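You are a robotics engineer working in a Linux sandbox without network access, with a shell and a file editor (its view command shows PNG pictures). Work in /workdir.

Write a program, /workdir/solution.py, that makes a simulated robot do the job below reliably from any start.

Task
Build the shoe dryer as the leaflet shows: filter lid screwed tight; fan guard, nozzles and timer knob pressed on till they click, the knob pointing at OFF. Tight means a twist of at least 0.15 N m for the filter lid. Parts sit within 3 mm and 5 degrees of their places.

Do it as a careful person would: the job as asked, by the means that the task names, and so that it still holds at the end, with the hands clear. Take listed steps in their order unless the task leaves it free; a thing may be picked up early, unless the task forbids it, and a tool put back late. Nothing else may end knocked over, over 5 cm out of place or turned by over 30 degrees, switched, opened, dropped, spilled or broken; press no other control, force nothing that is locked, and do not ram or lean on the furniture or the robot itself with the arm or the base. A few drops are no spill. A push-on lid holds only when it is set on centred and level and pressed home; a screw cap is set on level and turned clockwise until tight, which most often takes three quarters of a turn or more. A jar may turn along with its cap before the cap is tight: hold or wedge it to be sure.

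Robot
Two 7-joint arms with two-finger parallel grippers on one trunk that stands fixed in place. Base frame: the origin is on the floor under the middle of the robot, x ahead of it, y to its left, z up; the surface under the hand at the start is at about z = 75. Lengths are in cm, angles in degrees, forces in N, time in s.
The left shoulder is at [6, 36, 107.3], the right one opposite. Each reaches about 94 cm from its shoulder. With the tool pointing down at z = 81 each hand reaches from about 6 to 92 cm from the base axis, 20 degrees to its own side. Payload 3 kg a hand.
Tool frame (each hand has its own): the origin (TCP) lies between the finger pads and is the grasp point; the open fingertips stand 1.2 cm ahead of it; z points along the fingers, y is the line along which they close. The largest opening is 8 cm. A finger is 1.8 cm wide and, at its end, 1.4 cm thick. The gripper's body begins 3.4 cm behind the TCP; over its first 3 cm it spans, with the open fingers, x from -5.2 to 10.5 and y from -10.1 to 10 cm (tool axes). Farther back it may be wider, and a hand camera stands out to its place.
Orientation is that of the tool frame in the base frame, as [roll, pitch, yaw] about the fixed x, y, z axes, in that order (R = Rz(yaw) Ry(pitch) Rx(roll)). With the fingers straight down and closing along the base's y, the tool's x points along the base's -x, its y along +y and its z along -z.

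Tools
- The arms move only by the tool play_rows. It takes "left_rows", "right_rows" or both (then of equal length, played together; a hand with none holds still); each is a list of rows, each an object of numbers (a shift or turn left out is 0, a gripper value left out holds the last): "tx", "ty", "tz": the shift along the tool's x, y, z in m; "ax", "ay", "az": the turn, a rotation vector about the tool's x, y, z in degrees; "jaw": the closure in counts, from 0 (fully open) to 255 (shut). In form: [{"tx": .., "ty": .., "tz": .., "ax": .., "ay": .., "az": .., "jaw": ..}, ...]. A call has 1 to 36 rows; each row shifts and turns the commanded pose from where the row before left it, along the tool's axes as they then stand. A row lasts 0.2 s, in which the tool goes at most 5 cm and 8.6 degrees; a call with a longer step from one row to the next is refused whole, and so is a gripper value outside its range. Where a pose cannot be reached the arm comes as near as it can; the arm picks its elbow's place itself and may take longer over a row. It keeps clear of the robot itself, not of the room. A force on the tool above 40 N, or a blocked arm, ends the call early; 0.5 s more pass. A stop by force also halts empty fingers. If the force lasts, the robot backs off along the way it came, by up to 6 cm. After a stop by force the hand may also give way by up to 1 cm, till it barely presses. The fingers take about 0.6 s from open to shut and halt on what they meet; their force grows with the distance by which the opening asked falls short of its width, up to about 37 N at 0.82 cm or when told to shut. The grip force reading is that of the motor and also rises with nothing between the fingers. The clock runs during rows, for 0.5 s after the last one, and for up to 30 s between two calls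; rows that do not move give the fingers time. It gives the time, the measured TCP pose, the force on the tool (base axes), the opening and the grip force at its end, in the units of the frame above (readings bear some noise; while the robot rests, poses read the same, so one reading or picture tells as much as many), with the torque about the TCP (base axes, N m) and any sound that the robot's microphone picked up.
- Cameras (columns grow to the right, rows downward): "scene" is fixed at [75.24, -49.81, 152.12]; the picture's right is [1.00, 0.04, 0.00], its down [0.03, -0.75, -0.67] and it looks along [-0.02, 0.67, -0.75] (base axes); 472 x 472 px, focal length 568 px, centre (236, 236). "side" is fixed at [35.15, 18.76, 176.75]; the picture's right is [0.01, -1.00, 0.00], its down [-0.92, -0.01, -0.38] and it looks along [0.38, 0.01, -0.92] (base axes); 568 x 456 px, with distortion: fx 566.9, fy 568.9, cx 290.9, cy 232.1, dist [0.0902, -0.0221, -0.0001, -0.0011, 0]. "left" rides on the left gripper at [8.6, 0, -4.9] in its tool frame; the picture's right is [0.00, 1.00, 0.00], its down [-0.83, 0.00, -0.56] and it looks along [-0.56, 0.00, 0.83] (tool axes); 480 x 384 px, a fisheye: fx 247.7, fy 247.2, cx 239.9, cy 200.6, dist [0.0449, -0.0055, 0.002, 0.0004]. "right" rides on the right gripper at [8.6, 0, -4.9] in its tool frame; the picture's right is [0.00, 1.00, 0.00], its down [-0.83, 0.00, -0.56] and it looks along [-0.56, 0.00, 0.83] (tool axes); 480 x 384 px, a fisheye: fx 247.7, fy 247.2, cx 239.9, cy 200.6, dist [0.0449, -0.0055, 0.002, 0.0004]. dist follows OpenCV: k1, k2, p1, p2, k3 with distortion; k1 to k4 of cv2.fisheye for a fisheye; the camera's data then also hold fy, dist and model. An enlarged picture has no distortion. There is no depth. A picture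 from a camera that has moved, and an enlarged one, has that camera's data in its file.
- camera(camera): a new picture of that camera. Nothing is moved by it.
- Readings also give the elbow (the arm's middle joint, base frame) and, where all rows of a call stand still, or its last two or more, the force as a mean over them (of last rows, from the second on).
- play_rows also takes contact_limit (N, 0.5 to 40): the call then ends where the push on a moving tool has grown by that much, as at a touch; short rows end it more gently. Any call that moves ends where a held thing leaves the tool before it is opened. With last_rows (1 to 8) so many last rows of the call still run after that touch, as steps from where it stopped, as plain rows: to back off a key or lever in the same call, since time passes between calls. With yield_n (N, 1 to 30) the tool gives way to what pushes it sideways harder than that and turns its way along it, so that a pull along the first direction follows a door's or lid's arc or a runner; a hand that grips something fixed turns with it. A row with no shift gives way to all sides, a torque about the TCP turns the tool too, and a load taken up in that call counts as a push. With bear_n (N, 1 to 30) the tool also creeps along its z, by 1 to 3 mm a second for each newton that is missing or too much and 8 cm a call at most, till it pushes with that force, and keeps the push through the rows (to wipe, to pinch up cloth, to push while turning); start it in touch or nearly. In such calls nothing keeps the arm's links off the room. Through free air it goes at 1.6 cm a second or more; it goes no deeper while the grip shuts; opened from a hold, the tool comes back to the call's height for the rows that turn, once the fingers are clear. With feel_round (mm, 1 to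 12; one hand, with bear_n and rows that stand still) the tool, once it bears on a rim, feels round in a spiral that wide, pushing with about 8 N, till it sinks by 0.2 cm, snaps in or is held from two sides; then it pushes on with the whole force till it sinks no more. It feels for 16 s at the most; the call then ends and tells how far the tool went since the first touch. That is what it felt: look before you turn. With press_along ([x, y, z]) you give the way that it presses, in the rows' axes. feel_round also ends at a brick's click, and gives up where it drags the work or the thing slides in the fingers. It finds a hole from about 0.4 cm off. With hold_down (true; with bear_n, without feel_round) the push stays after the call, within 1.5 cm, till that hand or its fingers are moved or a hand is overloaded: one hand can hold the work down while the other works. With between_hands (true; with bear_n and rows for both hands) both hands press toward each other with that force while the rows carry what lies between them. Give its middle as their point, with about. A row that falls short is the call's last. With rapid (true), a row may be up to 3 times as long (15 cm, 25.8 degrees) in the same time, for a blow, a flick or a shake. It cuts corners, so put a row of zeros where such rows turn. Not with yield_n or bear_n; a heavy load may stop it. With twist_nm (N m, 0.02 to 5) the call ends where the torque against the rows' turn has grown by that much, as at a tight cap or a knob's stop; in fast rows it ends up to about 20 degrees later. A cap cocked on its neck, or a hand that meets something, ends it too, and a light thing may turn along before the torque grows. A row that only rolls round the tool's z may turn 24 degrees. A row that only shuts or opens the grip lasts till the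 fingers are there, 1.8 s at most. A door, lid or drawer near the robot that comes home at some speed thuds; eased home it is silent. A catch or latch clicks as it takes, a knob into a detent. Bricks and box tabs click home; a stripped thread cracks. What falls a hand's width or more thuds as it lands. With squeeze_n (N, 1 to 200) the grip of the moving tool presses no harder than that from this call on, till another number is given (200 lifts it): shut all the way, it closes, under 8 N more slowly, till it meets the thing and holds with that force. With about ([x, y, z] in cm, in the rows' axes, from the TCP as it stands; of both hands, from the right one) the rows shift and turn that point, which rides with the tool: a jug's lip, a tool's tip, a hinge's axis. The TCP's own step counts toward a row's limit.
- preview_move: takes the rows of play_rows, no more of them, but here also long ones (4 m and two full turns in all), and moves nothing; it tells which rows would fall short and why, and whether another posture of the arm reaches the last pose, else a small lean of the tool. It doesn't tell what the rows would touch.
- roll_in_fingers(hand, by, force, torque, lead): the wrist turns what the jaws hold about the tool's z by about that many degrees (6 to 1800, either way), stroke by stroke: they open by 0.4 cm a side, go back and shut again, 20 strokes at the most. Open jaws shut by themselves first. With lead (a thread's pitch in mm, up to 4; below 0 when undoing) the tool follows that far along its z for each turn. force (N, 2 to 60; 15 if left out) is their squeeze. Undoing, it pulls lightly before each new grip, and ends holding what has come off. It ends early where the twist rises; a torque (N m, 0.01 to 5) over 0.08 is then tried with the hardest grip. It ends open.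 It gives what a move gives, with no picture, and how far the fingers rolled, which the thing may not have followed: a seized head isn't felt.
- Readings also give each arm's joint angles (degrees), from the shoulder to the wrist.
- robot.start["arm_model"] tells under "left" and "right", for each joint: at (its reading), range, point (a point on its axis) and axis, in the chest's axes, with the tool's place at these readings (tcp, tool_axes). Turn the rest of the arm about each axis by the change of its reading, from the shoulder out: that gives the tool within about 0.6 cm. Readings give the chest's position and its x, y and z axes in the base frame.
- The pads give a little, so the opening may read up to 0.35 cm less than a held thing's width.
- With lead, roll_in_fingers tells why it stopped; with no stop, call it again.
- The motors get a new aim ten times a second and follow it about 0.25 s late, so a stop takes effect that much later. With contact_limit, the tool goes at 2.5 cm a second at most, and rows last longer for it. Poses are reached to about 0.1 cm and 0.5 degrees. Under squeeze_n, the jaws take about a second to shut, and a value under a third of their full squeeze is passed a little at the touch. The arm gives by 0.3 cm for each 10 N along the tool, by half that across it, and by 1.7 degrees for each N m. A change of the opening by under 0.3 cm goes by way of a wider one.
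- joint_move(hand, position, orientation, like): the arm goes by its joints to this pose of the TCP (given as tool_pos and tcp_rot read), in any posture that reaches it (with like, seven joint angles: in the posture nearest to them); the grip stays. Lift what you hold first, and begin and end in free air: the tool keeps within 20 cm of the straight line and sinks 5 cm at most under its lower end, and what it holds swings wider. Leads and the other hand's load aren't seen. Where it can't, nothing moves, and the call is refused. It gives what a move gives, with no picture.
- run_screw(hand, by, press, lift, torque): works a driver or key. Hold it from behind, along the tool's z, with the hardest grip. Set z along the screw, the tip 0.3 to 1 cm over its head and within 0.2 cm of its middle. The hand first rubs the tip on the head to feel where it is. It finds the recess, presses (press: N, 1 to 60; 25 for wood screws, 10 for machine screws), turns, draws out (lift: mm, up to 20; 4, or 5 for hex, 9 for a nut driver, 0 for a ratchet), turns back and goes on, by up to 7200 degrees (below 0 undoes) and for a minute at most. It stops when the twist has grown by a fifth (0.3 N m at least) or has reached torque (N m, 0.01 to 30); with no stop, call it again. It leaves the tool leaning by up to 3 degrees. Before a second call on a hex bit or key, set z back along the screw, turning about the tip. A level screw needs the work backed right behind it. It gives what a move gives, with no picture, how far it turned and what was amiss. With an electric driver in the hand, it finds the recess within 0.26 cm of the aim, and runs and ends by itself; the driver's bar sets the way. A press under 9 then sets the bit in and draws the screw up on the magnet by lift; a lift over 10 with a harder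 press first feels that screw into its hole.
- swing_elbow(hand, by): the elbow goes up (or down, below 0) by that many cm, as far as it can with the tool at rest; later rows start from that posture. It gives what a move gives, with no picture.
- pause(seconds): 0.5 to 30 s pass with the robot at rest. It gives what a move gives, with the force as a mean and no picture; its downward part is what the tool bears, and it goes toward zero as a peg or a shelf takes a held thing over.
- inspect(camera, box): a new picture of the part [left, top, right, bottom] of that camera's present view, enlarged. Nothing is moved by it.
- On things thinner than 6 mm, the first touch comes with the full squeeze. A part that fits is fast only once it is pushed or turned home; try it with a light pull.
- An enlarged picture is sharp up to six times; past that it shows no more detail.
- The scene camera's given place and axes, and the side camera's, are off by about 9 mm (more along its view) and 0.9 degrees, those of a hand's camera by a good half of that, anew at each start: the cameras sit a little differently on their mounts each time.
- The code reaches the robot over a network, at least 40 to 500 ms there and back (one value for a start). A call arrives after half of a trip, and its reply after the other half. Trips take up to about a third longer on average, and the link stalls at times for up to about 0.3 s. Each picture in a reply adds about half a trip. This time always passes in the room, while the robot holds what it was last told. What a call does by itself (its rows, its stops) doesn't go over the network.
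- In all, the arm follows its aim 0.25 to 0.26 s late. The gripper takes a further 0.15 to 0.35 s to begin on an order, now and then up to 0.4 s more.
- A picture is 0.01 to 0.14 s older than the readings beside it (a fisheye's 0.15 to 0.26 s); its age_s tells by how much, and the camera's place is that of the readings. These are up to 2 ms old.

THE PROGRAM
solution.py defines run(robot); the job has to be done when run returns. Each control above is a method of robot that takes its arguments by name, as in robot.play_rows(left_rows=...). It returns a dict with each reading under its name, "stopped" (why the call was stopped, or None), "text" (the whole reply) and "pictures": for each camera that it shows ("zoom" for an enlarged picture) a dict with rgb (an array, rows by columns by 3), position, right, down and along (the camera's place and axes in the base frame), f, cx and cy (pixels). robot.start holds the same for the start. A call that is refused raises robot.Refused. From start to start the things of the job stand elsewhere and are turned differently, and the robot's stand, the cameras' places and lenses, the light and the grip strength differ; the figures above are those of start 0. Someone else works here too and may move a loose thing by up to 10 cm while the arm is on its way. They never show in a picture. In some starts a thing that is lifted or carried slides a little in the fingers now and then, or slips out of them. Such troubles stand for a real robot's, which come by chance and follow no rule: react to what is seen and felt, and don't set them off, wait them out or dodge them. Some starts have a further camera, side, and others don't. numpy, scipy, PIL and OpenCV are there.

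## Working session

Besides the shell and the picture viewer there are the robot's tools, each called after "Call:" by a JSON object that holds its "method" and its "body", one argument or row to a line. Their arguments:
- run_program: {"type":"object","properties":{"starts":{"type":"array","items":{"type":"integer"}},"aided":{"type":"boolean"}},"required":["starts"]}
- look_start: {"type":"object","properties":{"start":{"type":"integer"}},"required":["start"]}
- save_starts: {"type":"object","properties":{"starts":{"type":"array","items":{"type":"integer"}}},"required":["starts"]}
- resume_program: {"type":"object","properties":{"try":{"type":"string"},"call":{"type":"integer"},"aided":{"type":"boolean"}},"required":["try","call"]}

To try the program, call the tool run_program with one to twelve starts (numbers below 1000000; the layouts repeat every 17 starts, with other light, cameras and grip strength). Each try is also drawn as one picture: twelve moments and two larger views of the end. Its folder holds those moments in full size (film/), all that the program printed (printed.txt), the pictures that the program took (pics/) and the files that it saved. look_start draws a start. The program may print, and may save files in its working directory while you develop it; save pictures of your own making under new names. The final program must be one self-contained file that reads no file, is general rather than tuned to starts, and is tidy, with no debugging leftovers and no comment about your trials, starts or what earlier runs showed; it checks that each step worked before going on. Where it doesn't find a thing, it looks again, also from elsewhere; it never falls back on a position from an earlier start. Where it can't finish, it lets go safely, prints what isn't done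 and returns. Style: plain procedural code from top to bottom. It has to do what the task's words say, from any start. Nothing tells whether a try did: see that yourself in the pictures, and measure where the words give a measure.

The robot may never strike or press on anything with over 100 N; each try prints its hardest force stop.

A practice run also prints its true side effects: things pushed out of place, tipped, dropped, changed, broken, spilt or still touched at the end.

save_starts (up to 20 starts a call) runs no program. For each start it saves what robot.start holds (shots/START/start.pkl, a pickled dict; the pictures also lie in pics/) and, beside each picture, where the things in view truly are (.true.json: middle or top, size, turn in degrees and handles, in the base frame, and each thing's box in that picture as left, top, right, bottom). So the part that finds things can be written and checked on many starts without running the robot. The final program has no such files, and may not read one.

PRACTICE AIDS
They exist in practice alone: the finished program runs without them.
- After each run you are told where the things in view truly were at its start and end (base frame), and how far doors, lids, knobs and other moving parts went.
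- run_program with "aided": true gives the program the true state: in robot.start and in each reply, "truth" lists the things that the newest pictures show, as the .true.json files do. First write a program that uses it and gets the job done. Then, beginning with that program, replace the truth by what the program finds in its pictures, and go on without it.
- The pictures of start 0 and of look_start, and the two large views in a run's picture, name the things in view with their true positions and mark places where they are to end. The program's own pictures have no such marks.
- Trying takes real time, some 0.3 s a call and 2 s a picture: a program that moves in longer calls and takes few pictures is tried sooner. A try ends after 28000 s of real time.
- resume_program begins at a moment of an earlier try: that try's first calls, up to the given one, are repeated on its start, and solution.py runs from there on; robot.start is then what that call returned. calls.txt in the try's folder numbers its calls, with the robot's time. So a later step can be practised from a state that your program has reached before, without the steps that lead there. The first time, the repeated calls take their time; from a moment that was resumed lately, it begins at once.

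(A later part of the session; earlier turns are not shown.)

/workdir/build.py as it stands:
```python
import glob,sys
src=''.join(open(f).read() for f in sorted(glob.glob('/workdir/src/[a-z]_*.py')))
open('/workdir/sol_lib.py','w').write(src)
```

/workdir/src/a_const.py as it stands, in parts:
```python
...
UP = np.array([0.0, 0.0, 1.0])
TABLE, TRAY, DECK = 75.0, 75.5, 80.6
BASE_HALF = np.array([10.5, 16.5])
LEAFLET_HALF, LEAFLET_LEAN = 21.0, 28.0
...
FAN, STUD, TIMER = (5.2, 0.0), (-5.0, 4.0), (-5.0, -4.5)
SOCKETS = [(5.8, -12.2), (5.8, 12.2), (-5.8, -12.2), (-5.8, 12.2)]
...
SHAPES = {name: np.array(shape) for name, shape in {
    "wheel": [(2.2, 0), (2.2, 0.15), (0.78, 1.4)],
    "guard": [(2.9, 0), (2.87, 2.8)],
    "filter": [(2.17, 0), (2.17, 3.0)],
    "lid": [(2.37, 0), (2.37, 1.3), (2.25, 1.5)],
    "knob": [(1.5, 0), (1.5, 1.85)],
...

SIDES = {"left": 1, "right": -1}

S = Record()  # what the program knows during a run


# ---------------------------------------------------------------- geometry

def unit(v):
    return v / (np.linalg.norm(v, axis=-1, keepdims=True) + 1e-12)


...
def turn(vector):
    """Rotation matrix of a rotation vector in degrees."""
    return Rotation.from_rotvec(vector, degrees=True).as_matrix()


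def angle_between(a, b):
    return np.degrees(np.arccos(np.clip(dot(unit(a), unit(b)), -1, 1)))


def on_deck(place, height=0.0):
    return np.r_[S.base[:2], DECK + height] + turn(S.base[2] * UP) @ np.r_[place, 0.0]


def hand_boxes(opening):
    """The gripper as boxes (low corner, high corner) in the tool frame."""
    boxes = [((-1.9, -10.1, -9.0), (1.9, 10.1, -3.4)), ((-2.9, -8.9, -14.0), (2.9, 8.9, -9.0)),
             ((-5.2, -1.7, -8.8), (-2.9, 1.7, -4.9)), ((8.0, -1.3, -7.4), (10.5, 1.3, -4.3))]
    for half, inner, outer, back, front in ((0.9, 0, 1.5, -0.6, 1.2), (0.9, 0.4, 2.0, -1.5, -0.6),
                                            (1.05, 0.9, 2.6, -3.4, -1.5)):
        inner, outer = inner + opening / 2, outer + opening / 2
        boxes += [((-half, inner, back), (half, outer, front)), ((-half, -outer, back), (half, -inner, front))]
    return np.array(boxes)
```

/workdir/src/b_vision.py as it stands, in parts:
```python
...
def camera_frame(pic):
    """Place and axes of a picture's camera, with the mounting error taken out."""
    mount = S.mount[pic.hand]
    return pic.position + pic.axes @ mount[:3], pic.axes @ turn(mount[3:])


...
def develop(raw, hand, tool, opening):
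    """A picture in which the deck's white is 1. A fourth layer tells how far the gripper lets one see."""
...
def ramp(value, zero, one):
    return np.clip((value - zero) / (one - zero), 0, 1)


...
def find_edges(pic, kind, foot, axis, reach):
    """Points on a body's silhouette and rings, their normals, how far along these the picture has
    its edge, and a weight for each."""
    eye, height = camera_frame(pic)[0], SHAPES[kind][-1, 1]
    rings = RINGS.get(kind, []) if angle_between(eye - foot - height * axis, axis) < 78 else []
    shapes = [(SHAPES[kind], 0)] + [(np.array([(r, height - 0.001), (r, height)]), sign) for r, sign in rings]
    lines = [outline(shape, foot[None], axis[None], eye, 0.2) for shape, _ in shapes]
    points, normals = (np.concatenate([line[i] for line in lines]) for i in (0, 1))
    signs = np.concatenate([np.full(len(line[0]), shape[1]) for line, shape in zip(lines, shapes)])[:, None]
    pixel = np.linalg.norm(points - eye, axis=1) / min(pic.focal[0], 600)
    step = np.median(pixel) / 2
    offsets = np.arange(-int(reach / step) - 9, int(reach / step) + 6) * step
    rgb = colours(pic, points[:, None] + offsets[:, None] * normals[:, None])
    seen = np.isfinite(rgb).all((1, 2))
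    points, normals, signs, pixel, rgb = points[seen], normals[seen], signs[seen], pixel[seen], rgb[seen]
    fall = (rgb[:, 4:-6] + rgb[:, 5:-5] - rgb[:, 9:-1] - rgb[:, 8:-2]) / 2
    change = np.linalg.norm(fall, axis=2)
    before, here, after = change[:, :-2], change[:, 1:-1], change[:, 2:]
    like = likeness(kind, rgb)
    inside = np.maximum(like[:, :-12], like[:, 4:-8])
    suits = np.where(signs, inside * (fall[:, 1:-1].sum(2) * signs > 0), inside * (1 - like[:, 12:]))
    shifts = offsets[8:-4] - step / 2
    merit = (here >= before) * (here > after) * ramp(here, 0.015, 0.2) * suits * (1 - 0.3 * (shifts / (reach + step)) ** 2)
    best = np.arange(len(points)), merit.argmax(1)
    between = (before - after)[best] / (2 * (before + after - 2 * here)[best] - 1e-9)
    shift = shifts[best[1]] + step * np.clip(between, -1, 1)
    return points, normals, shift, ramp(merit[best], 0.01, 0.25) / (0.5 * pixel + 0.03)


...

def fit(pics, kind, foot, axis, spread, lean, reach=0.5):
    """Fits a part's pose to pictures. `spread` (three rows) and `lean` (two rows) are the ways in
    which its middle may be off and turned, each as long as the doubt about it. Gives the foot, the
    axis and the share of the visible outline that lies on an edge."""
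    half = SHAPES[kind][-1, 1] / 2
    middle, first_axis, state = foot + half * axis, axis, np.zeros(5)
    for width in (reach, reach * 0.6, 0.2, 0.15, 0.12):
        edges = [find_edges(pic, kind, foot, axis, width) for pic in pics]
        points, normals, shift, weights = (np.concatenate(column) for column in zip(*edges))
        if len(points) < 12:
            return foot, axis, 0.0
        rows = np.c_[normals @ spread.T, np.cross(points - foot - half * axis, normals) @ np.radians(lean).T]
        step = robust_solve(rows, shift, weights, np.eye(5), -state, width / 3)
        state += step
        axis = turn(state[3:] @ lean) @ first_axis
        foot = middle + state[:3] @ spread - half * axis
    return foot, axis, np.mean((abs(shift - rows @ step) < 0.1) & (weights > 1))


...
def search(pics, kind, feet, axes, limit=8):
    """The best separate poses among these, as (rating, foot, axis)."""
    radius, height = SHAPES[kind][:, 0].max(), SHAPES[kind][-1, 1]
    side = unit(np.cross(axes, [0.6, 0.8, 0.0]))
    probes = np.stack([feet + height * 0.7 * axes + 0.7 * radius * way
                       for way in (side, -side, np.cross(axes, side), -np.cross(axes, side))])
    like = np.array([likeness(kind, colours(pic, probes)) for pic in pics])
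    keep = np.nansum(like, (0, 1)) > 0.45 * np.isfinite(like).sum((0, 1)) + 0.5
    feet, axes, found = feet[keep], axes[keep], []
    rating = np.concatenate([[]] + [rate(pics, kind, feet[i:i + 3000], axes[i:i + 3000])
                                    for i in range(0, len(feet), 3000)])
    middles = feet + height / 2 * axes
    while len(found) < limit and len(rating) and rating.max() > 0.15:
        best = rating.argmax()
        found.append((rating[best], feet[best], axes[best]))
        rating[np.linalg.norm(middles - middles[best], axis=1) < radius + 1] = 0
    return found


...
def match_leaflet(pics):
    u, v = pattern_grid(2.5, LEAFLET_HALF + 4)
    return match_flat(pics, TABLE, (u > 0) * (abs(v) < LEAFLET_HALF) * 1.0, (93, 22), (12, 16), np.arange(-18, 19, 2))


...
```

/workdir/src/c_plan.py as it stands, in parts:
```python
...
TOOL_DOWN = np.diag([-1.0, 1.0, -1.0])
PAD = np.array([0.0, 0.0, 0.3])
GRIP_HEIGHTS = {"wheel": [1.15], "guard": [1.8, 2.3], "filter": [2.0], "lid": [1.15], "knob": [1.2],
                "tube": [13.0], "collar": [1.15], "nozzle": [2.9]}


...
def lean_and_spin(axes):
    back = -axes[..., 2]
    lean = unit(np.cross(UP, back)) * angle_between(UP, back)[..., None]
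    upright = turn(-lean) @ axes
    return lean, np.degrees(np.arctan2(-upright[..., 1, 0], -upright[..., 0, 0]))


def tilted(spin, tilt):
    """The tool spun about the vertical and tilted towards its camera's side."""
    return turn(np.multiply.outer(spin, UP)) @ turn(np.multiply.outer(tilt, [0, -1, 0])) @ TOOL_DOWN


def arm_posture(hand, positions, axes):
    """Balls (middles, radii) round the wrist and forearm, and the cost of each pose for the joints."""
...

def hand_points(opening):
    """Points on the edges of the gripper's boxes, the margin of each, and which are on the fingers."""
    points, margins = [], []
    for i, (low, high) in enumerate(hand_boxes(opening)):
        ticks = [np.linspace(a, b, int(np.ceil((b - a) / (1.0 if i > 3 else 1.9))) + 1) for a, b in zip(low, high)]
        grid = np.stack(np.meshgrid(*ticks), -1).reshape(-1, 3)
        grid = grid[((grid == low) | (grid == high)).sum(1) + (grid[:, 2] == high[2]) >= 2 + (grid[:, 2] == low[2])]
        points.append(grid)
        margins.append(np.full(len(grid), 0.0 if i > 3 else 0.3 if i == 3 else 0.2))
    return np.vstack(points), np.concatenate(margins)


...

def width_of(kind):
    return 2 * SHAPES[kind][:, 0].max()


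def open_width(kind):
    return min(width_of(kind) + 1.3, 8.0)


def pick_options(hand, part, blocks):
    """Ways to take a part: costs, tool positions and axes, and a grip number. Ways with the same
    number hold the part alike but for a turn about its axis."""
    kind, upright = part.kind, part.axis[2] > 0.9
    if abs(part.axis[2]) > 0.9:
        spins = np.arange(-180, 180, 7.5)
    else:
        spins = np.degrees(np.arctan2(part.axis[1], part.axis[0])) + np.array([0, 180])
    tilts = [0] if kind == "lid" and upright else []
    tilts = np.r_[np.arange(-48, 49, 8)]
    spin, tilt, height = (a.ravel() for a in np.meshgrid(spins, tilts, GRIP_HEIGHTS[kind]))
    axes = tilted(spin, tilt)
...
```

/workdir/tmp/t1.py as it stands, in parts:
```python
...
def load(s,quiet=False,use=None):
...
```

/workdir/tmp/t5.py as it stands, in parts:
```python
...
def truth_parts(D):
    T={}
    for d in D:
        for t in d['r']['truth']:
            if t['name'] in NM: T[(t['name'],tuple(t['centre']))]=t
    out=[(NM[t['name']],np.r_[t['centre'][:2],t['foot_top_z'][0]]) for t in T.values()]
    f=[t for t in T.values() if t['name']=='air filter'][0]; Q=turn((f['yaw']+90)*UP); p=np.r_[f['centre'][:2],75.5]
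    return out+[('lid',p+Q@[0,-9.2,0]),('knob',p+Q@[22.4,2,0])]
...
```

```bash
cd /workdir; cp -r src tmp/src_old; python3 - <<'EOF'
s=open('src/a_const.py').read()
old=s[s.index('def hand_boxes'):]
new='''def width_of(kind):
    return 2 * SHAPES[kind][:, 0].max()


def height_of(kind):
    return SHAPES[kind][-1, 1]


def hand_boxes(opening, travel=0.0):
    """The gripper as boxes (low corner, high corner) in the tool frame: body, wrist, plug, camera
    and fingers, the last with the room they need to close by `travel`."""
    boxes = [((-1.9, -10.1, -9.0), (1.9, 10.1, -3.4)), ((-2.9, -8.9, -14.0), (2.9, 8.9, -9.0)),
             ((-5.2, -1.7, -8.8), (-2.9, 1.7, -4.9)), ((8.0, -1.3, -7.4), (10.5, 1.3, -4.3))]
    for half, inner, outer, back, front in ((0.9, 0, 1.5, -0.6, 1.2), (0.9, 0.4, 2.0, -1.5, -0.6),
                                            (1.05, 0.9, 2.6, -3.4, -1.5)):
        inner, outer = inner + (opening - travel) / 2, outer + opening / 2
        boxes += [((-half, inner, back), (half, outer, front)), ((-half, -outer, back), (half, -inner, front))]
    return np.array(boxes)
'''
s=s.replace(old,new)
s=s.replace('''SIDES = {"left": 1, "right": -1}
''','''# How each part goes on: the height of its foot over the deck when seated, how far above that it
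# first meets its mate, the push that seats it, whether it clicks, and where the pads may hold it.
JOINS = {kind: Record(seat=seat, entry=entry, push=push, clicks=clicks, grips=grips)
         for kind, seat, entry, push, clicks, grips in [
             ("wheel", 0.7, 1.9, 5, False, [1.15]), ("guard", 0.0, 2.6, 16, True, [1.8, 2.3]),
             ("filter", 0.3, 4.1, 6, False, [2.0]), ("lid", 3.67, 0.8, 4, False, [1.15]),
             ("knob", 0.2, 1.4, 22, True, [1.2, 1.6, 2.0]), ("tube", 0.0, 2.45, 12, False, [13.0]),
             ("collar", 2.45, 12.55, 4, False, [1.15, 1.5]), ("nozzle", 13.7, 1.3, 28, True, [2.9])]}

STEPS = [("wheel", FAN), ("guard", FAN), ("filter", STUD), ("lid", STUD), ("knob", TIMER)]
STEPS += [(kind, place) for kind in ("tube", "collar", "nozzle") for place in SOCKETS]

SIDES = {"left": 1, "right": -1}
''')
s=s.replace('''S = Record()  # what the program knows during a run
''','''S = Record()  # what the program knows during a run


class Mishap(Exception):
    """A step did not go as it should."""
''')
open('src/a_const.py','w').write(s)

s=open('src/b_vision.py').read()
s=s.replace('''def fit(pics, kind, foot, axis, spread, lean, reach=0.5):
    """Fits a part's pose to pictures. `spread` (three rows) and `lean` (two rows) are the ways in
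    which its middle may be off and turned, each as long as the doubt about it. Gives the foot, the
    axis and the share of the visible outline that lies on an edge."""
    half = SHAPES[kind][-1, 1] / 2
    middle, first_axis, state = foot + half * axis, axis, np.zeros(5)
''','''def fit(pics, kind, foot, axis, spread, lean, pivot=0.0, reach=0.5):
    """Fits a part's pose to pictures. `spread` (three rows) and `lean` (two rows) are the ways in
    which it may be off and turned about the height `pivot`, each as long as the doubt about it. Gives
    the foot, the axis and the share of the visible outline that lies on an edge."""
    middle, first_axis, state = foot + pivot * axis, axis, np.zeros(5)
''').replace('points - foot - half * axis','points - foot - pivot * axis').replace('state[:3] @ spread - half * axis','state[:3] @ spread - pivot * axis')
s=s.replace('camera_frame(pic)[0], SHAPES[kind][-1, 1]','camera_frame(pic)[0], height_of(kind)').replace('SHAPES[kind][:, 0].max(), SHAPES[kind][-1, 1]','width_of(kind) / 2, height_of(kind)')
open('src/b_vision.py','w').write(s)

s=open('src/c_plan.py').read()
s=s.replace('''GRIP_HEIGHTS = {"wheel": [1.15], "guard": [1.8, 2.3], "filter": [2.0], "lid": [1.15], "knob": [1.2],
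                "tube": [13.0], "collar": [1.15], "nozzle": [2.9]}
''','''HOVER = 7.0
DETOUR = 3.0  # the cost of setting a part down on the way, as against that of awkward poses
''')
head=s[:s.index('def hand_points')]
new='''def hand_points(opening, travel=0.0):
    """Points on the gripper's boxes, each with its margin, which is 0 on the fingers."""
    points = []
    for i, (low, high) in enumerate(hand_boxes(opening, travel)):
        ticks = [np.linspace(a, b, int(np.ceil((b - a) / (1.0 if i > 3 else 1.9))) + 1) for a, b in zip(low, high)]
        grid = np.stack(np.meshgrid(*ticks), -1).reshape(-1, 3)
        grid = grid[((grid == low) | (grid == high)).sum(1) + (grid[:, 2] == high[2]) >= 2 + (grid[:, 2] == low[2])]
        points.append(np.c_[grid, np.full(len(grid), 0.0 if i > 3 else 0.2)])
    return np.vstack(points)


def load_points(kind, hold):
    """Points on a held part in the tool frame, each with its margin."""
    side = unit(np.cross(hold.axis, [0, 1, 0]))
    rim = turn(np.outer(np.arange(0, 360, 45), hold.axis)) @ side * width_of(kind) / 2
    points = np.vstack([hold.foot + rim + level * hold.axis for level in np.arange(0, height_of(kind), 1.5)])
    return np.c_[points, np.full(len(points), 0.3)]


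def block(middle, top, radius=0.0, half=(0.0, 0.0), yaw=0.0, lean=0.0):
    """An obstacle: a box with rounded corners that reaches from the floor up to `top`."""
    return [middle[0], middle[1], top, radius, half[0], half[1], np.radians(yaw), np.tan(np.radians(lean))]


def part_block(part):
    radius, height = width_of(part.kind) / 2, height_of(part.kind)
    middle, level = part.foot + height / 2 * part.axis, np.hypot(*part.axis[:2])
    top = middle[2] + abs(part.axis[2]) * height / 2 + level * radius
    if level < 0.5:
        return block(middle, top, radius + level * height / 2)
    return block(middle, top, 0, (height / 2, radius), np.degrees(np.arctan2(part.axis[1], part.axis[0])))


def obstacles(parts):
    """These parts and, after them, all that stays in its place."""
    leaflet = S.leaflet[:2] + turn(S.leaflet[2] * UP)[:2, 0] * 14.5
    blocks = [block((70, 20), TABLE, 0, (99, 99)), block((70, S.wall + 50), 300, 0, (99, 50)),
              block(leaflet, 104, 0, (15, LEAFLET_HALF + 2), S.leaflet[2], LEAFLET_LEAN),
              block(S.base, DECK, 0.5, BASE_HALF - 0.5, S.base[2]), block(on_deck(STUD), DECK + 4.4, 0.6),
              block(on_deck(FAN), DECK + 2.6, 0.6), block(on_deck(TIMER), DECK + 1.5, 0.6)]
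    blocks += [block(on_deck(place), DECK + 2.45, 2.0) for place in SOCKETS]
    return np.array([part_block(part) for part in parts] + blocks + S.fixtures)


def others(part):
    return [other for other in S.parts if other is not part]


def gaps(points, margins, blocks):
    """For each row of points, its least distance from each obstacle, as far as that is under 15."""
    least = np.full((len(points), len(blocks)), 15.0)
    x, y, z = np.moveaxis(points, -1, 0).astype(np.float32)
    lowest = z.min(0, initial=300) - margins
    for i, (bx, by, top, radius, half_x, half_y, yaw, lean) in enumerate(blocks.astype(np.float32)):
        near = lowest < top + 3
        dx, dy, above = x[:, near] - bx, y[:, near] - by, z[:, near] - top
        u = abs(dx * np.cos(yaw) + dy * np.sin(yaw) - lean * (z[:, near] - TABLE)) - half_x
        v = abs(dy * np.cos(yaw) - dx * np.sin(yaw)) - half_y
        aside = np.sqrt(u.clip(0) ** 2 + v.clip(0) ** 2) + np.maximum(u, v).clip(None, 0) - radius
        gap = np.sqrt(aside.clip(0) ** 2 + above.clip(0) ** 2) + np.maximum(aside, above).clip(None, 0)
        least[:, i] = (gap - margins[near]).min(1, initial=15)
    return least


def pose_costs(hand, positions, axes, points, blocks, support=-np.inf):
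    """Cost of each tool pose for the joints, and the room that it leaves to each obstacle. The
    fingers may come close to what is no higher than `support`."""
    balls, radii, cost = arm_posture(hand, positions, axes)
    room, ok = np.full((len(cost), len(blocks)), -9.0), np.isfinite(cost)
    world = positions[ok, None] + points[:, :3] @ axes[ok].transpose(0, 2, 1)
    tips = points[:, 3] == 0
    finger_room = gaps(world[:, tips], points[tips, 3], blocks) + 9 * (blocks[:, 2] < support + 0.7)
    room[ok] = np.minimum.reduce([gaps(balls[ok], radii, blocks), gaps(world[:, ~tips], points[~tips, 3], blocks), finger_room])
    return cost, room


def work_costs(hand, positions, axes, points, parts, support, rise, movable):
    """Cost of tool poses at which a part is taken or set down, coming from `rise` above, and for
    each the number of a loose part that has to be moved first, else -1."""
    cost, room = pose_costs(hand, positions, axes, points, obstacles(parts), support)
    cost = np.maximum(cost, arm_posture(hand, positions + rise * UP, axes)[2])
    loose = np.r_[[movable and part.place is None for part in parts], np.zeros(room.shape[1] - len(parts))] > 0
    in_way = loose & (room < 0.3)
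    left = np.where(in_way, 9, room).min(1)
    cost = np.where(left > 0.15, cost + 3 * ramp(left, 1.2, 0.15) ** 2 + DETOUR * in_way.sum(1), np.inf)
    return cost, np.where(in_way.any(1), np.where(in_way, room, 9).argmin(1), -1)


# ---------------------------------------------------------------- planning a transfer

def open_width(kind):
    return min(width_of(kind) + 1.3, 8.0)


def pick_options(hand, part, shift, rolls):
    """Ways to take a part, cheapest first. The hand stands `shift` off its middle, so that one finger
    draws it in, and is tilted about the closing line and rolled about the line across that."""
    kind, standing = part.kind, abs(part.axis[2]) > 0.9
    spins = np.arange(-180, 180, 6) if standing else np.degrees(np.arctan2(part.axis[1], part.axis[0])) + [0, 180]
    grid = np.meshgrid(spins, np.arange(-48, 49, 6), rolls, JOINS[kind].grips)
    spin, tilt, roll, grip = (values.ravel() for values in grid)
    axes = tilted(spin, tilt) @ turn(np.outer(roll, [1, 0, 0]))
    opening, (rise_x, rise_y, rise_z) = min(open_width(kind) + 2 * abs(shift), 8.0), abs(axes[:, 2].T)
    pads = part.foot + grip[:, None] * part.axis + shift * axes[:, :, 1] * [1, 1, 0]
    pads[:, 2] = np.maximum(pads[:, 2], part.level + 0.2 + 0.9 * (rise_x + rise_z) + (opening / 2 + 1.4) * rise_y)
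    overlap = part_block(part)[2] - pads[:, 2] + 0.9 / rise_z - width_of(kind) / 2 * rise_y
    positions, points = pads - axes @ PAD, hand_points(opening, opening - width_of(kind))
    parts = [other for other in others(part) if not threaded(part, other)]
    cost, blocker = work_costs(hand, positions, axes, points, parts, part.level, HOVER, True)
    cost += (tilt / 35) ** 2 + abs(roll) / 10 + abs(shift) / 2 + ramp(overlap, 1.3, 0.6) + np.where(overlap < 0.6, np.inf, 0)
    return [Record(cost=cost[i], hand=hand, part=part, position=positions[i], axes=axes[i], opening=opening,
                   blocker=parts[blocker[i]] if blocker[i] >= 0 else None, grip=(tilt[i], grip[i], 0 if standing else spin[i]))
            for i in np.argsort(cost) if np.isfinite(cost[i])]


def threaded(part, other):
    """Whether two parts share their upright axis."""
    return np.linalg.norm((part.foot - other.foot)[:2]) < 0.8 and min(part.axis[2], other.axis[2]) > 0.9


def hold_of(part, position, axes):
    """A part's pose in the frame of a tool that has closed on it there."""
    axis, across = part.axis @ axes, np.array([1, 0, 1])
    middle = (part.foot - position) @ axes + JOINS[part.kind].grips[0] * axis
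    axis = unit(axis * across)
    return Record(foot=middle * across - JOINS[part.kind].grips[0] * axis, axis=axis, arrow=part.arrow @ axes)


def place_option(hand, part, hold, goal, near=None):
    """The cheapest way to bring a held part upright to a goal; turning away from the axes `near` costs more."""
    leaning = TOOL_DOWN @ hold.axis
    axes = turn(unit(np.cross(leaning, UP) + [0, 1e-9, 0]) * angle_between(leaning, UP)) @ TOOL_DOWN
    spins = np.arange(-180, 180, 6)
    if goal.arrow is not None:
        arrow = axes @ hold.arrow
        spins = np.degrees([np.arctan2(goal.arrow[1], goal.arrow[0]) - np.arctan2(arrow[1], arrow[0])])
    axes = turn(np.outer(spins, UP)) @ axes
    positions = goal.foot - axes @ hold.foot
    points = hand_points(open_width(part.kind), open_width(part.kind) - width_of(part.kind))
    parts = [other for other in others(part) if not threaded(goal, other)]
    cost = work_costs(hand, positions, axes, points, parts, goal.foot[2], goal.rise, False)[0]
    if goal.place is not None and part.kind == "lid" and angle_between(leaning, UP) > 3:
        cost += np.inf
    if near is not None:
        cost += Rotation.from_matrix(axes @ near.T).magnitude() * 3
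    best = cost.argmin()
    return Record(cost=cost[best], position=positions[best], axes=axes[best])


def goal_for(kind, place):
    """Where a part is let go of. A collar slides down the rest of its tube by itself."""
    join = JOINS[kind]
    entry = 3.0 if kind == "collar" else join.entry
    mouth = on_deck(place, join.seat + join.entry)
    for tube in S.parts:
        if tube.kind == "tube" and tube.place == place:
            mouth = tube.foot + height_of("tube") * tube.axis
    return Record(place=place, foot=mouth - entry * UP, axis=UP, entry=entry, rise=entry + 3.5,
                  arrow=turn(S.base[2] * UP)[:, 0] if kind == "knob" else None)


def free_spots(part):
    """Goals on the bare table in front of the base, the roomiest first."""
    feet = np.array([(x, y, TABLE) for x in range(45, 60, 3) for y in range(-12, 43, 3)])
    blocks = obstacles(others(part))
    room = gaps(feet[:, None], np.zeros(1), blocks[blocks[:, 2] > TABLE]).min(1)
    order = np.argsort(np.linalg.norm(feet - part.foot, axis=1) / 20 - np.minimum(room, 13))
    return [Record(place=None, foot=feet[i], axis=UP, entry=0.3, rise=4.0, arrow=None) for i in order[:15:5] if room[i] > 4]


def best_transfer(picks, goal, limit):
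    """The cheapest of these picks that also brings its part to the goal, if it costs less than `limit`."""
    best, placings = None, {}
    for i, pick in enumerate(picks):
        if pick.cost >= limit:
            break
        key = (pick.hand, id(pick.part), pick.grip if goal.arrow is None else i)
        if key not in placings:
            placings[key] = place_option(pick.hand, pick.part, hold_of(pick.part, pick.position, pick.axes), goal)
        total = pick.cost + placings[key].cost
        if total < limit:
            best, limit = Record(pick=pick, goal=goal, cost=total), total
    return best


def plan_transfer(parts, goal, depth=0):
    """The next transfer towards getting one of these parts to the goal: straight there, to a spot
    where it can be gripped anew, or of another part out of the way. Without a goal, to a spot."""
    picks = [pick for part in parts for hand in SIDES for pick in pick_options(hand, part, 0, [0])]
    if min([pick.cost for pick in picks], default=99) > DETOUR and parts[0].kind == "knob":
        picks += [pick for hand in SIDES for shift in (-1.8, 0, 1.8)
                  for pick in pick_options(hand, parts[0], shift, [-10, -5, 0, 5, 10])]
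    picks.sort(key=lambda pick: pick.cost)
    if not picks:
        raise Mishap(f"no way to reach the {parts[0].kind}")
    plan = goal and best_transfer(picks[:400], goal, picks[0].cost + DETOUR + 1.5)
    for spot in free_spots(picks[0].part):
        plan = plan or best_transfer(picks, spot, 99)
    if plan is None or depth > 2:
        raise Mishap(f"no room for the {parts[0].kind}")
    return plan if plan.pick.blocker is None else plan_transfer([plan.pick.blocker], None, depth + 1)
'''
open('src/c_plan.py','w').write(head+new)
EOF
python3 build.py; cd tmp; cat > t13.py <<'EOF'
from t5 import *
import json
def layout(s):
    st=pickle.load(open(f'/workdir/shots/{s}/start.pkl','rb')); th=json.load(open(f'/workdir/shots/{s}/pics/000_scene.true.json'))['things']
    b=[t for t in th if t['name']=='dryer base'][0]; S.base=np.r_[b['centre'][:2],b['yaw']+90]
    S.mount={'left':np.zeros(6),'right':np.zeros(6)}; S.white={'left':np.float32(170),'right':np.float32(170)}
    S.shoulder={h:np.array([6,36*k,107.3]) for h,k in SIDES.items()}
    pics=[develop(st['pictures'][h],h,(np.array(st[h+'_tool_pos']),Rotation.from_euler('xyz',st[h+'_tcp_rot'],degrees=True).as_matrix()),8) for h in SIDES]
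    S.leaflet=match_leaflet(pics)[0]; S.wall=70 if s in (2,4,10) else 65
    S.parts=[Record(kind=k,foot=p,axis=UP,arrow=turn(UP*(s*97%360-180))[:,0],level=75.5,place=None) for k,p in truth_parts([{'r':{'truth':th}}])]
    tubes=[p.foot for p in S.parts if p.kind=='tube']; S.fixtures=[]
    for t in tubes:
        o=sorted(tubes,key=lambda q:np.linalg.norm(q-t))[1]-t
        S.fixtures.append(block(t+o/2,78.3,0,(5.5,2.3),np.degrees(np.arctan2(o[1],o[0]))))
def desc(pl):
    pk=pl.pick; l,sp=lean_and_spin(pk.axes); return f"{pk.part.kind[:2]}{'>'if pl.goal.place is None else ''} {pk.hand[0]}{sp:.0f}/{pk.grip[0]:.0f}:{pl.cost:.1f}"
if __name__=='__main__':
  for s in map(int,sys.argv[1:]):
    layout(s); t0=time.time(); out=[]
    for kind,place in STEPS:
        for k in range(6):
            g=goal_for(kind,place)
            try: pl=plan_transfer([p for p in S.parts if p.kind==kind and p.place is None],g)
            except Mishap as e: out.append('!!'+str(e)); break
            p=pl.pick.part; out.append(desc(pl)); p.foot=pl.goal.foot; p.level=p.foot[2]
            if pl.goal is g:
                p.place=place; p.foot=on_deck(place,JOINS[kind].seat); break
    print(s,'|'.join(out),round(time.time()-t0),flush=True)
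EOF
export OMP_NUM_THREADS=1; python3 t13.py 0 1 2 3 4 5 6 7 8 > o1.txt & python3 t13.py 9 10 11 12 13 14 15 16 > o2.txt; wait; cat o1.txt o2.txt
```

```text
0 wh l-150/12:0.9|gu l-30/-6:0.5|fi l6/0:0.1|li l48/0:0.9|tu> r168/-30:1.3|tu> r12/24:0.8|kn> r-110/-36:6.6|kn l36/-12:0.7|tu l-42/12:0.6|tu l36/6:0.1|tu l-24/0:0.0|tu l54/0:0.1|co l-24/-18:0.8|co l138/-18:1.5|co r150/-12:0.8|no> r48/-6:0.0|co> r-78/-12:1.1|co l-48/-6:0.0|no l-60/-12:1.2|no l114/6:0.3|no l30/-6:0.0|no l-36/18:0.6 12
1 wh l36/0:0.6|gu l126/0:1.1|fi l-168/-18:0.8|li l36/0:0.3|tu> r156/-30:1.2|tu> r12/18:0.5|kn> r-116/-36:5.6|kn l-36/-12:0.4|tu l24/12:0.1|tu l-60/6:0.0|tu l-36/0:0.0|tu l48/12:0.2|co l-30/-18:1.0|co l138/-24:1.7|co r150/6:0.5|no> l-36/0:0.0|co> r90/12:1.0|co l-30/-12:0.1|no l-36/12:0.3|no l-60/0:0.1|no l36/0:0.0|no l48/0:0.0 11
2 wh l-0/0:1.0|gu l-36/-6:0.5|fi l-36/0:0.0|li l42/0:0.4|kn l140/-18:6.4|tu l36/12:0.1|tu l66/18:0.4|tu r30/24:0.5|tu l-24/30:1.5|co l-24/18:1.1|co l-138/-18:1.2|co l-132/-12:1.2|co l72/-18:2.2|no l-48/0:0.0|no l42/0:0.0|no l-42/6:0.0|no l48/0:0.0 7
3 wh l42/0:0.7|gu l60/6:2.0|fi l-0/0:0.1|li l48/0:0.3|kn l79/-6:4.0|tu l30/6:0.1|tu l66/12:0.4|tu r42/6:0.1|tu l-30/24:0.9|co l138/-18:0.9|co l-132/-18:1.0|co r18/-6:0.3|no> l-54/-30:0.9|co l-132/-18:2.2|no l-48/6:0.0|no l-54/6:0.0|no l36/-12:0.1|no l6/-12:0.2 10
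4 wh l42/0:0.5|gu l60/0:1.7|fi l-0/0:0.0|li l42/0:0.3|kn l139/-12:5.5|tu l30/12:0.2|tu l-24/24:0.8|tu r24/18:0.3|tu l66/18:1.0|co l138/-18:1.0|co l144/-18:1.2|co l-132/-18:2.9|co l-132/-18:3.4|no l-36/6:0.1|no l-48/0:0.0|no l30/0:0.0|no l66/0:0.1 7
5 wh l-0/0:1.2|gu l60/6:1.8|fi l-24/0:0.0|li l42/0:0.3|kn l-114/0:2.7|tu l24/18:0.3|tu l-30/24:0.5|tu r30/18:0.3|tu l60/18:0.9|co l30/18:0.6|co l-24/18:0.8|co l66/-18:2.2|co l-132/-12:2.6|no l-54/12:0.6|no l-30/6:0.1|no l42/0:0.0|no l66/0:0.1 10
6 wh l-0/0:1.0|gu l-36/0:0.2|fi l-60/12:0.8|li l36/0:0.3|tu> r48/18:1.1|kn r-116/-36:6.6|tu l-30/6:0.0|tu l36/12:0.1|tu r24/18:0.3|tu l54/18:0.4|co l-138/-12:0.9|co l30/-18:1.4|co r144/0:0.4|co> r42/0:3.1|co l-36/0:0.0|no l-54/6:0.1|no l66/6:0.1|no l-18/0:0.0|no l-36/18:0.3 6
7 wh l48/0:2.1|gu l126/0:1.3|fi l-6/0:0.0|li l42/0:0.3|tu> r48/12:0.4|kn> r66/12:1.1|kn l24/-12:0.6|tu l-60/6:0.0|tu l30/6:0.1|tu r18/6:0.0|tu l54/12:0.3|co l-138/-18:0.9|co l-138/-12:1.2|co r12/-12:0.3|co l66/-18:2.5|no l-42/6:0.1|no l-42/6:0.0|no l54/0:0.0|no l42/-12:0.1 15
8 wh l-0/6:1.3|gu l6/-6:0.4|fi l-36/0:0.0|li l42/0:0.9|tu> r162/-30:1.3|tu> r12/18:0.7|kn> r-116/-36:5.3|kn l-78/-12:0.5|tu l-42/12:0.6|tu l-18/6:0.0|tu l30/12:0.1|tu l36/12:0.2|co l-18/-12:1.2|no> l48/-12:0.2|co l-102/18:0.8|co r30/12:0.8|co> r144/-12:0.6|co l-42/0:0.0|no l-42/12:0.7|no l-36/6:0.2|no l12/-12:0.2|no l-36/18:0.7 11
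9 wh l54/0:2.4|gu l48/0:1.7|fi l-12/0:0.0|li l36/0:0.3|tu> r42/12:0.3|kn r48/18:2.7|tu l-0/12:0.2|tu l30/18:0.5|tu r-0/12:0.1|tu l60/30:1.6|co l24/12:1.4|co l138/-24:1.7|co l-132/-18:2.1|co l138/-24:2.3|no l-54/12:0.2|no l-18/0:0.0|no l60/0:0.1|no l48/-12:0.2 9
10 wh l36/0:0.8|gu l126/0:0.7|fi l-12/0:1.8|li l42/0:0.2|kn l126/-42:5.8|tu l30/6:0.0|tu l42/12:0.1|tu r24/24:0.8|tu l168/-36:2.3|co l-30/-12:0.3|co l132/-18:0.6|co r144/-12:0.9|no> l-48/-6:0.0|co l-132/-30:4.0|no l-60/0:0.0|no l48/0:0.0|no r6/0:0.0|no l24/-12:0.1 5
11 wh l-0/6:1.2|gu l60/6:2.2|fi l-36/0:0.0|li l42/0:0.3|kn> r140/-24:4.2|kn l36/-6:0.6|tu l24/18:0.4|tu l54/30:1.1|tu r30/18:0.3|tu l-42/36:2.5|co l-144/-24:2.0|co l138/-24:2.5|co r-24/-12:1.0|co l-132/-12:2.6|no l-42/12:0.9|no l-18/12:0.1|no l36/0:0.0|no l66/0:0.1 10
12 wh l-0/0:1.0|gu l114/0:2.3|fi l-18/0:0.0|li l36/0:0.4|kn r-40/24:4.1|tu l18/24:0.5|tu l48/30:1.4|tu r30/12:0.1|tu l-24/36:2.5|co l24/24:1.2|co l132/-24:2.0|co r-6/-12:0.5|co l-138/-18:1.9|no l-42/12:0.3|no l-18/12:0.1|no l30/0:0.0|no l66/0:0.1 7
13 wh l-6/0:1.2|gu l60/6:2.1|fi l12/0:0.1|li l48/0:0.3|tu> r48/12:0.5|kn r66/18:1.9|tu l-30/0:0.0|tu l30/6:0.0|tu r6/12:0.1|tu l72/6:0.3|co l-132/-18:0.9|co l144/-18:1.1|co l138/-24:2.4|no> l114/6:1.3|co l-132/-24:3.0|no l-42/0:0.0|no l30/0:0.0|no r18/0:0.0|no l6/-12:0.2 5
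14 wh l30/6:1.1|gu l-42/0:0.5|fi l-18/0:0.0|li l36/0:0.3|kn l146/-36:8.6|tu l30/12:0.1|tu l54/12:0.3|tu r30/12:0.1|tu l-42/42:3.3|co l-144/-12:1.1|co l24/24:1.5|co r150/6:0.4|co l66/-18:2.0|no l-48/12:0.1|no l-36/12:0.1|no l48/0:0.0|no l-6/0:0.0 6
15 wh l48/0:0.8|gu l54/0:1.7|fi l-18/0:0.0|li l42/0:0.4|kn l140/-18:4.2|tu l30/18:0.3|tu l66/24:1.0|tu r36/12:0.1|tu l-30/30:1.4|co l-24/24:1.2|co l144/-24:1.6|co l-132/-24:2.8|no> l42/-12:0.1|co l54/6:2.6|no l-48/12:0.3|no l-48/0:0.0|no l66/0:0.1|no l6/-12:0.1 7
16 wh l48/6:1.6|no> l-48/-30:1.4|gu l72/0:0.1|fi l-42/0:0.0|li l36/0:0.3|kn r138/-24:2.7|tu l24/12:0.2|tu l60/18:0.6|tu r30/0:0.0|tu l-42/30:1.3|co l42/-12:0.3|co l-150/-6:0.5|co r6/-6:0.2|co l-132/-18:1.9|no l-36/0:0.0|no l-54/0:0.0|no l12/-12:0.1|no l48/-12:0.1 6
```

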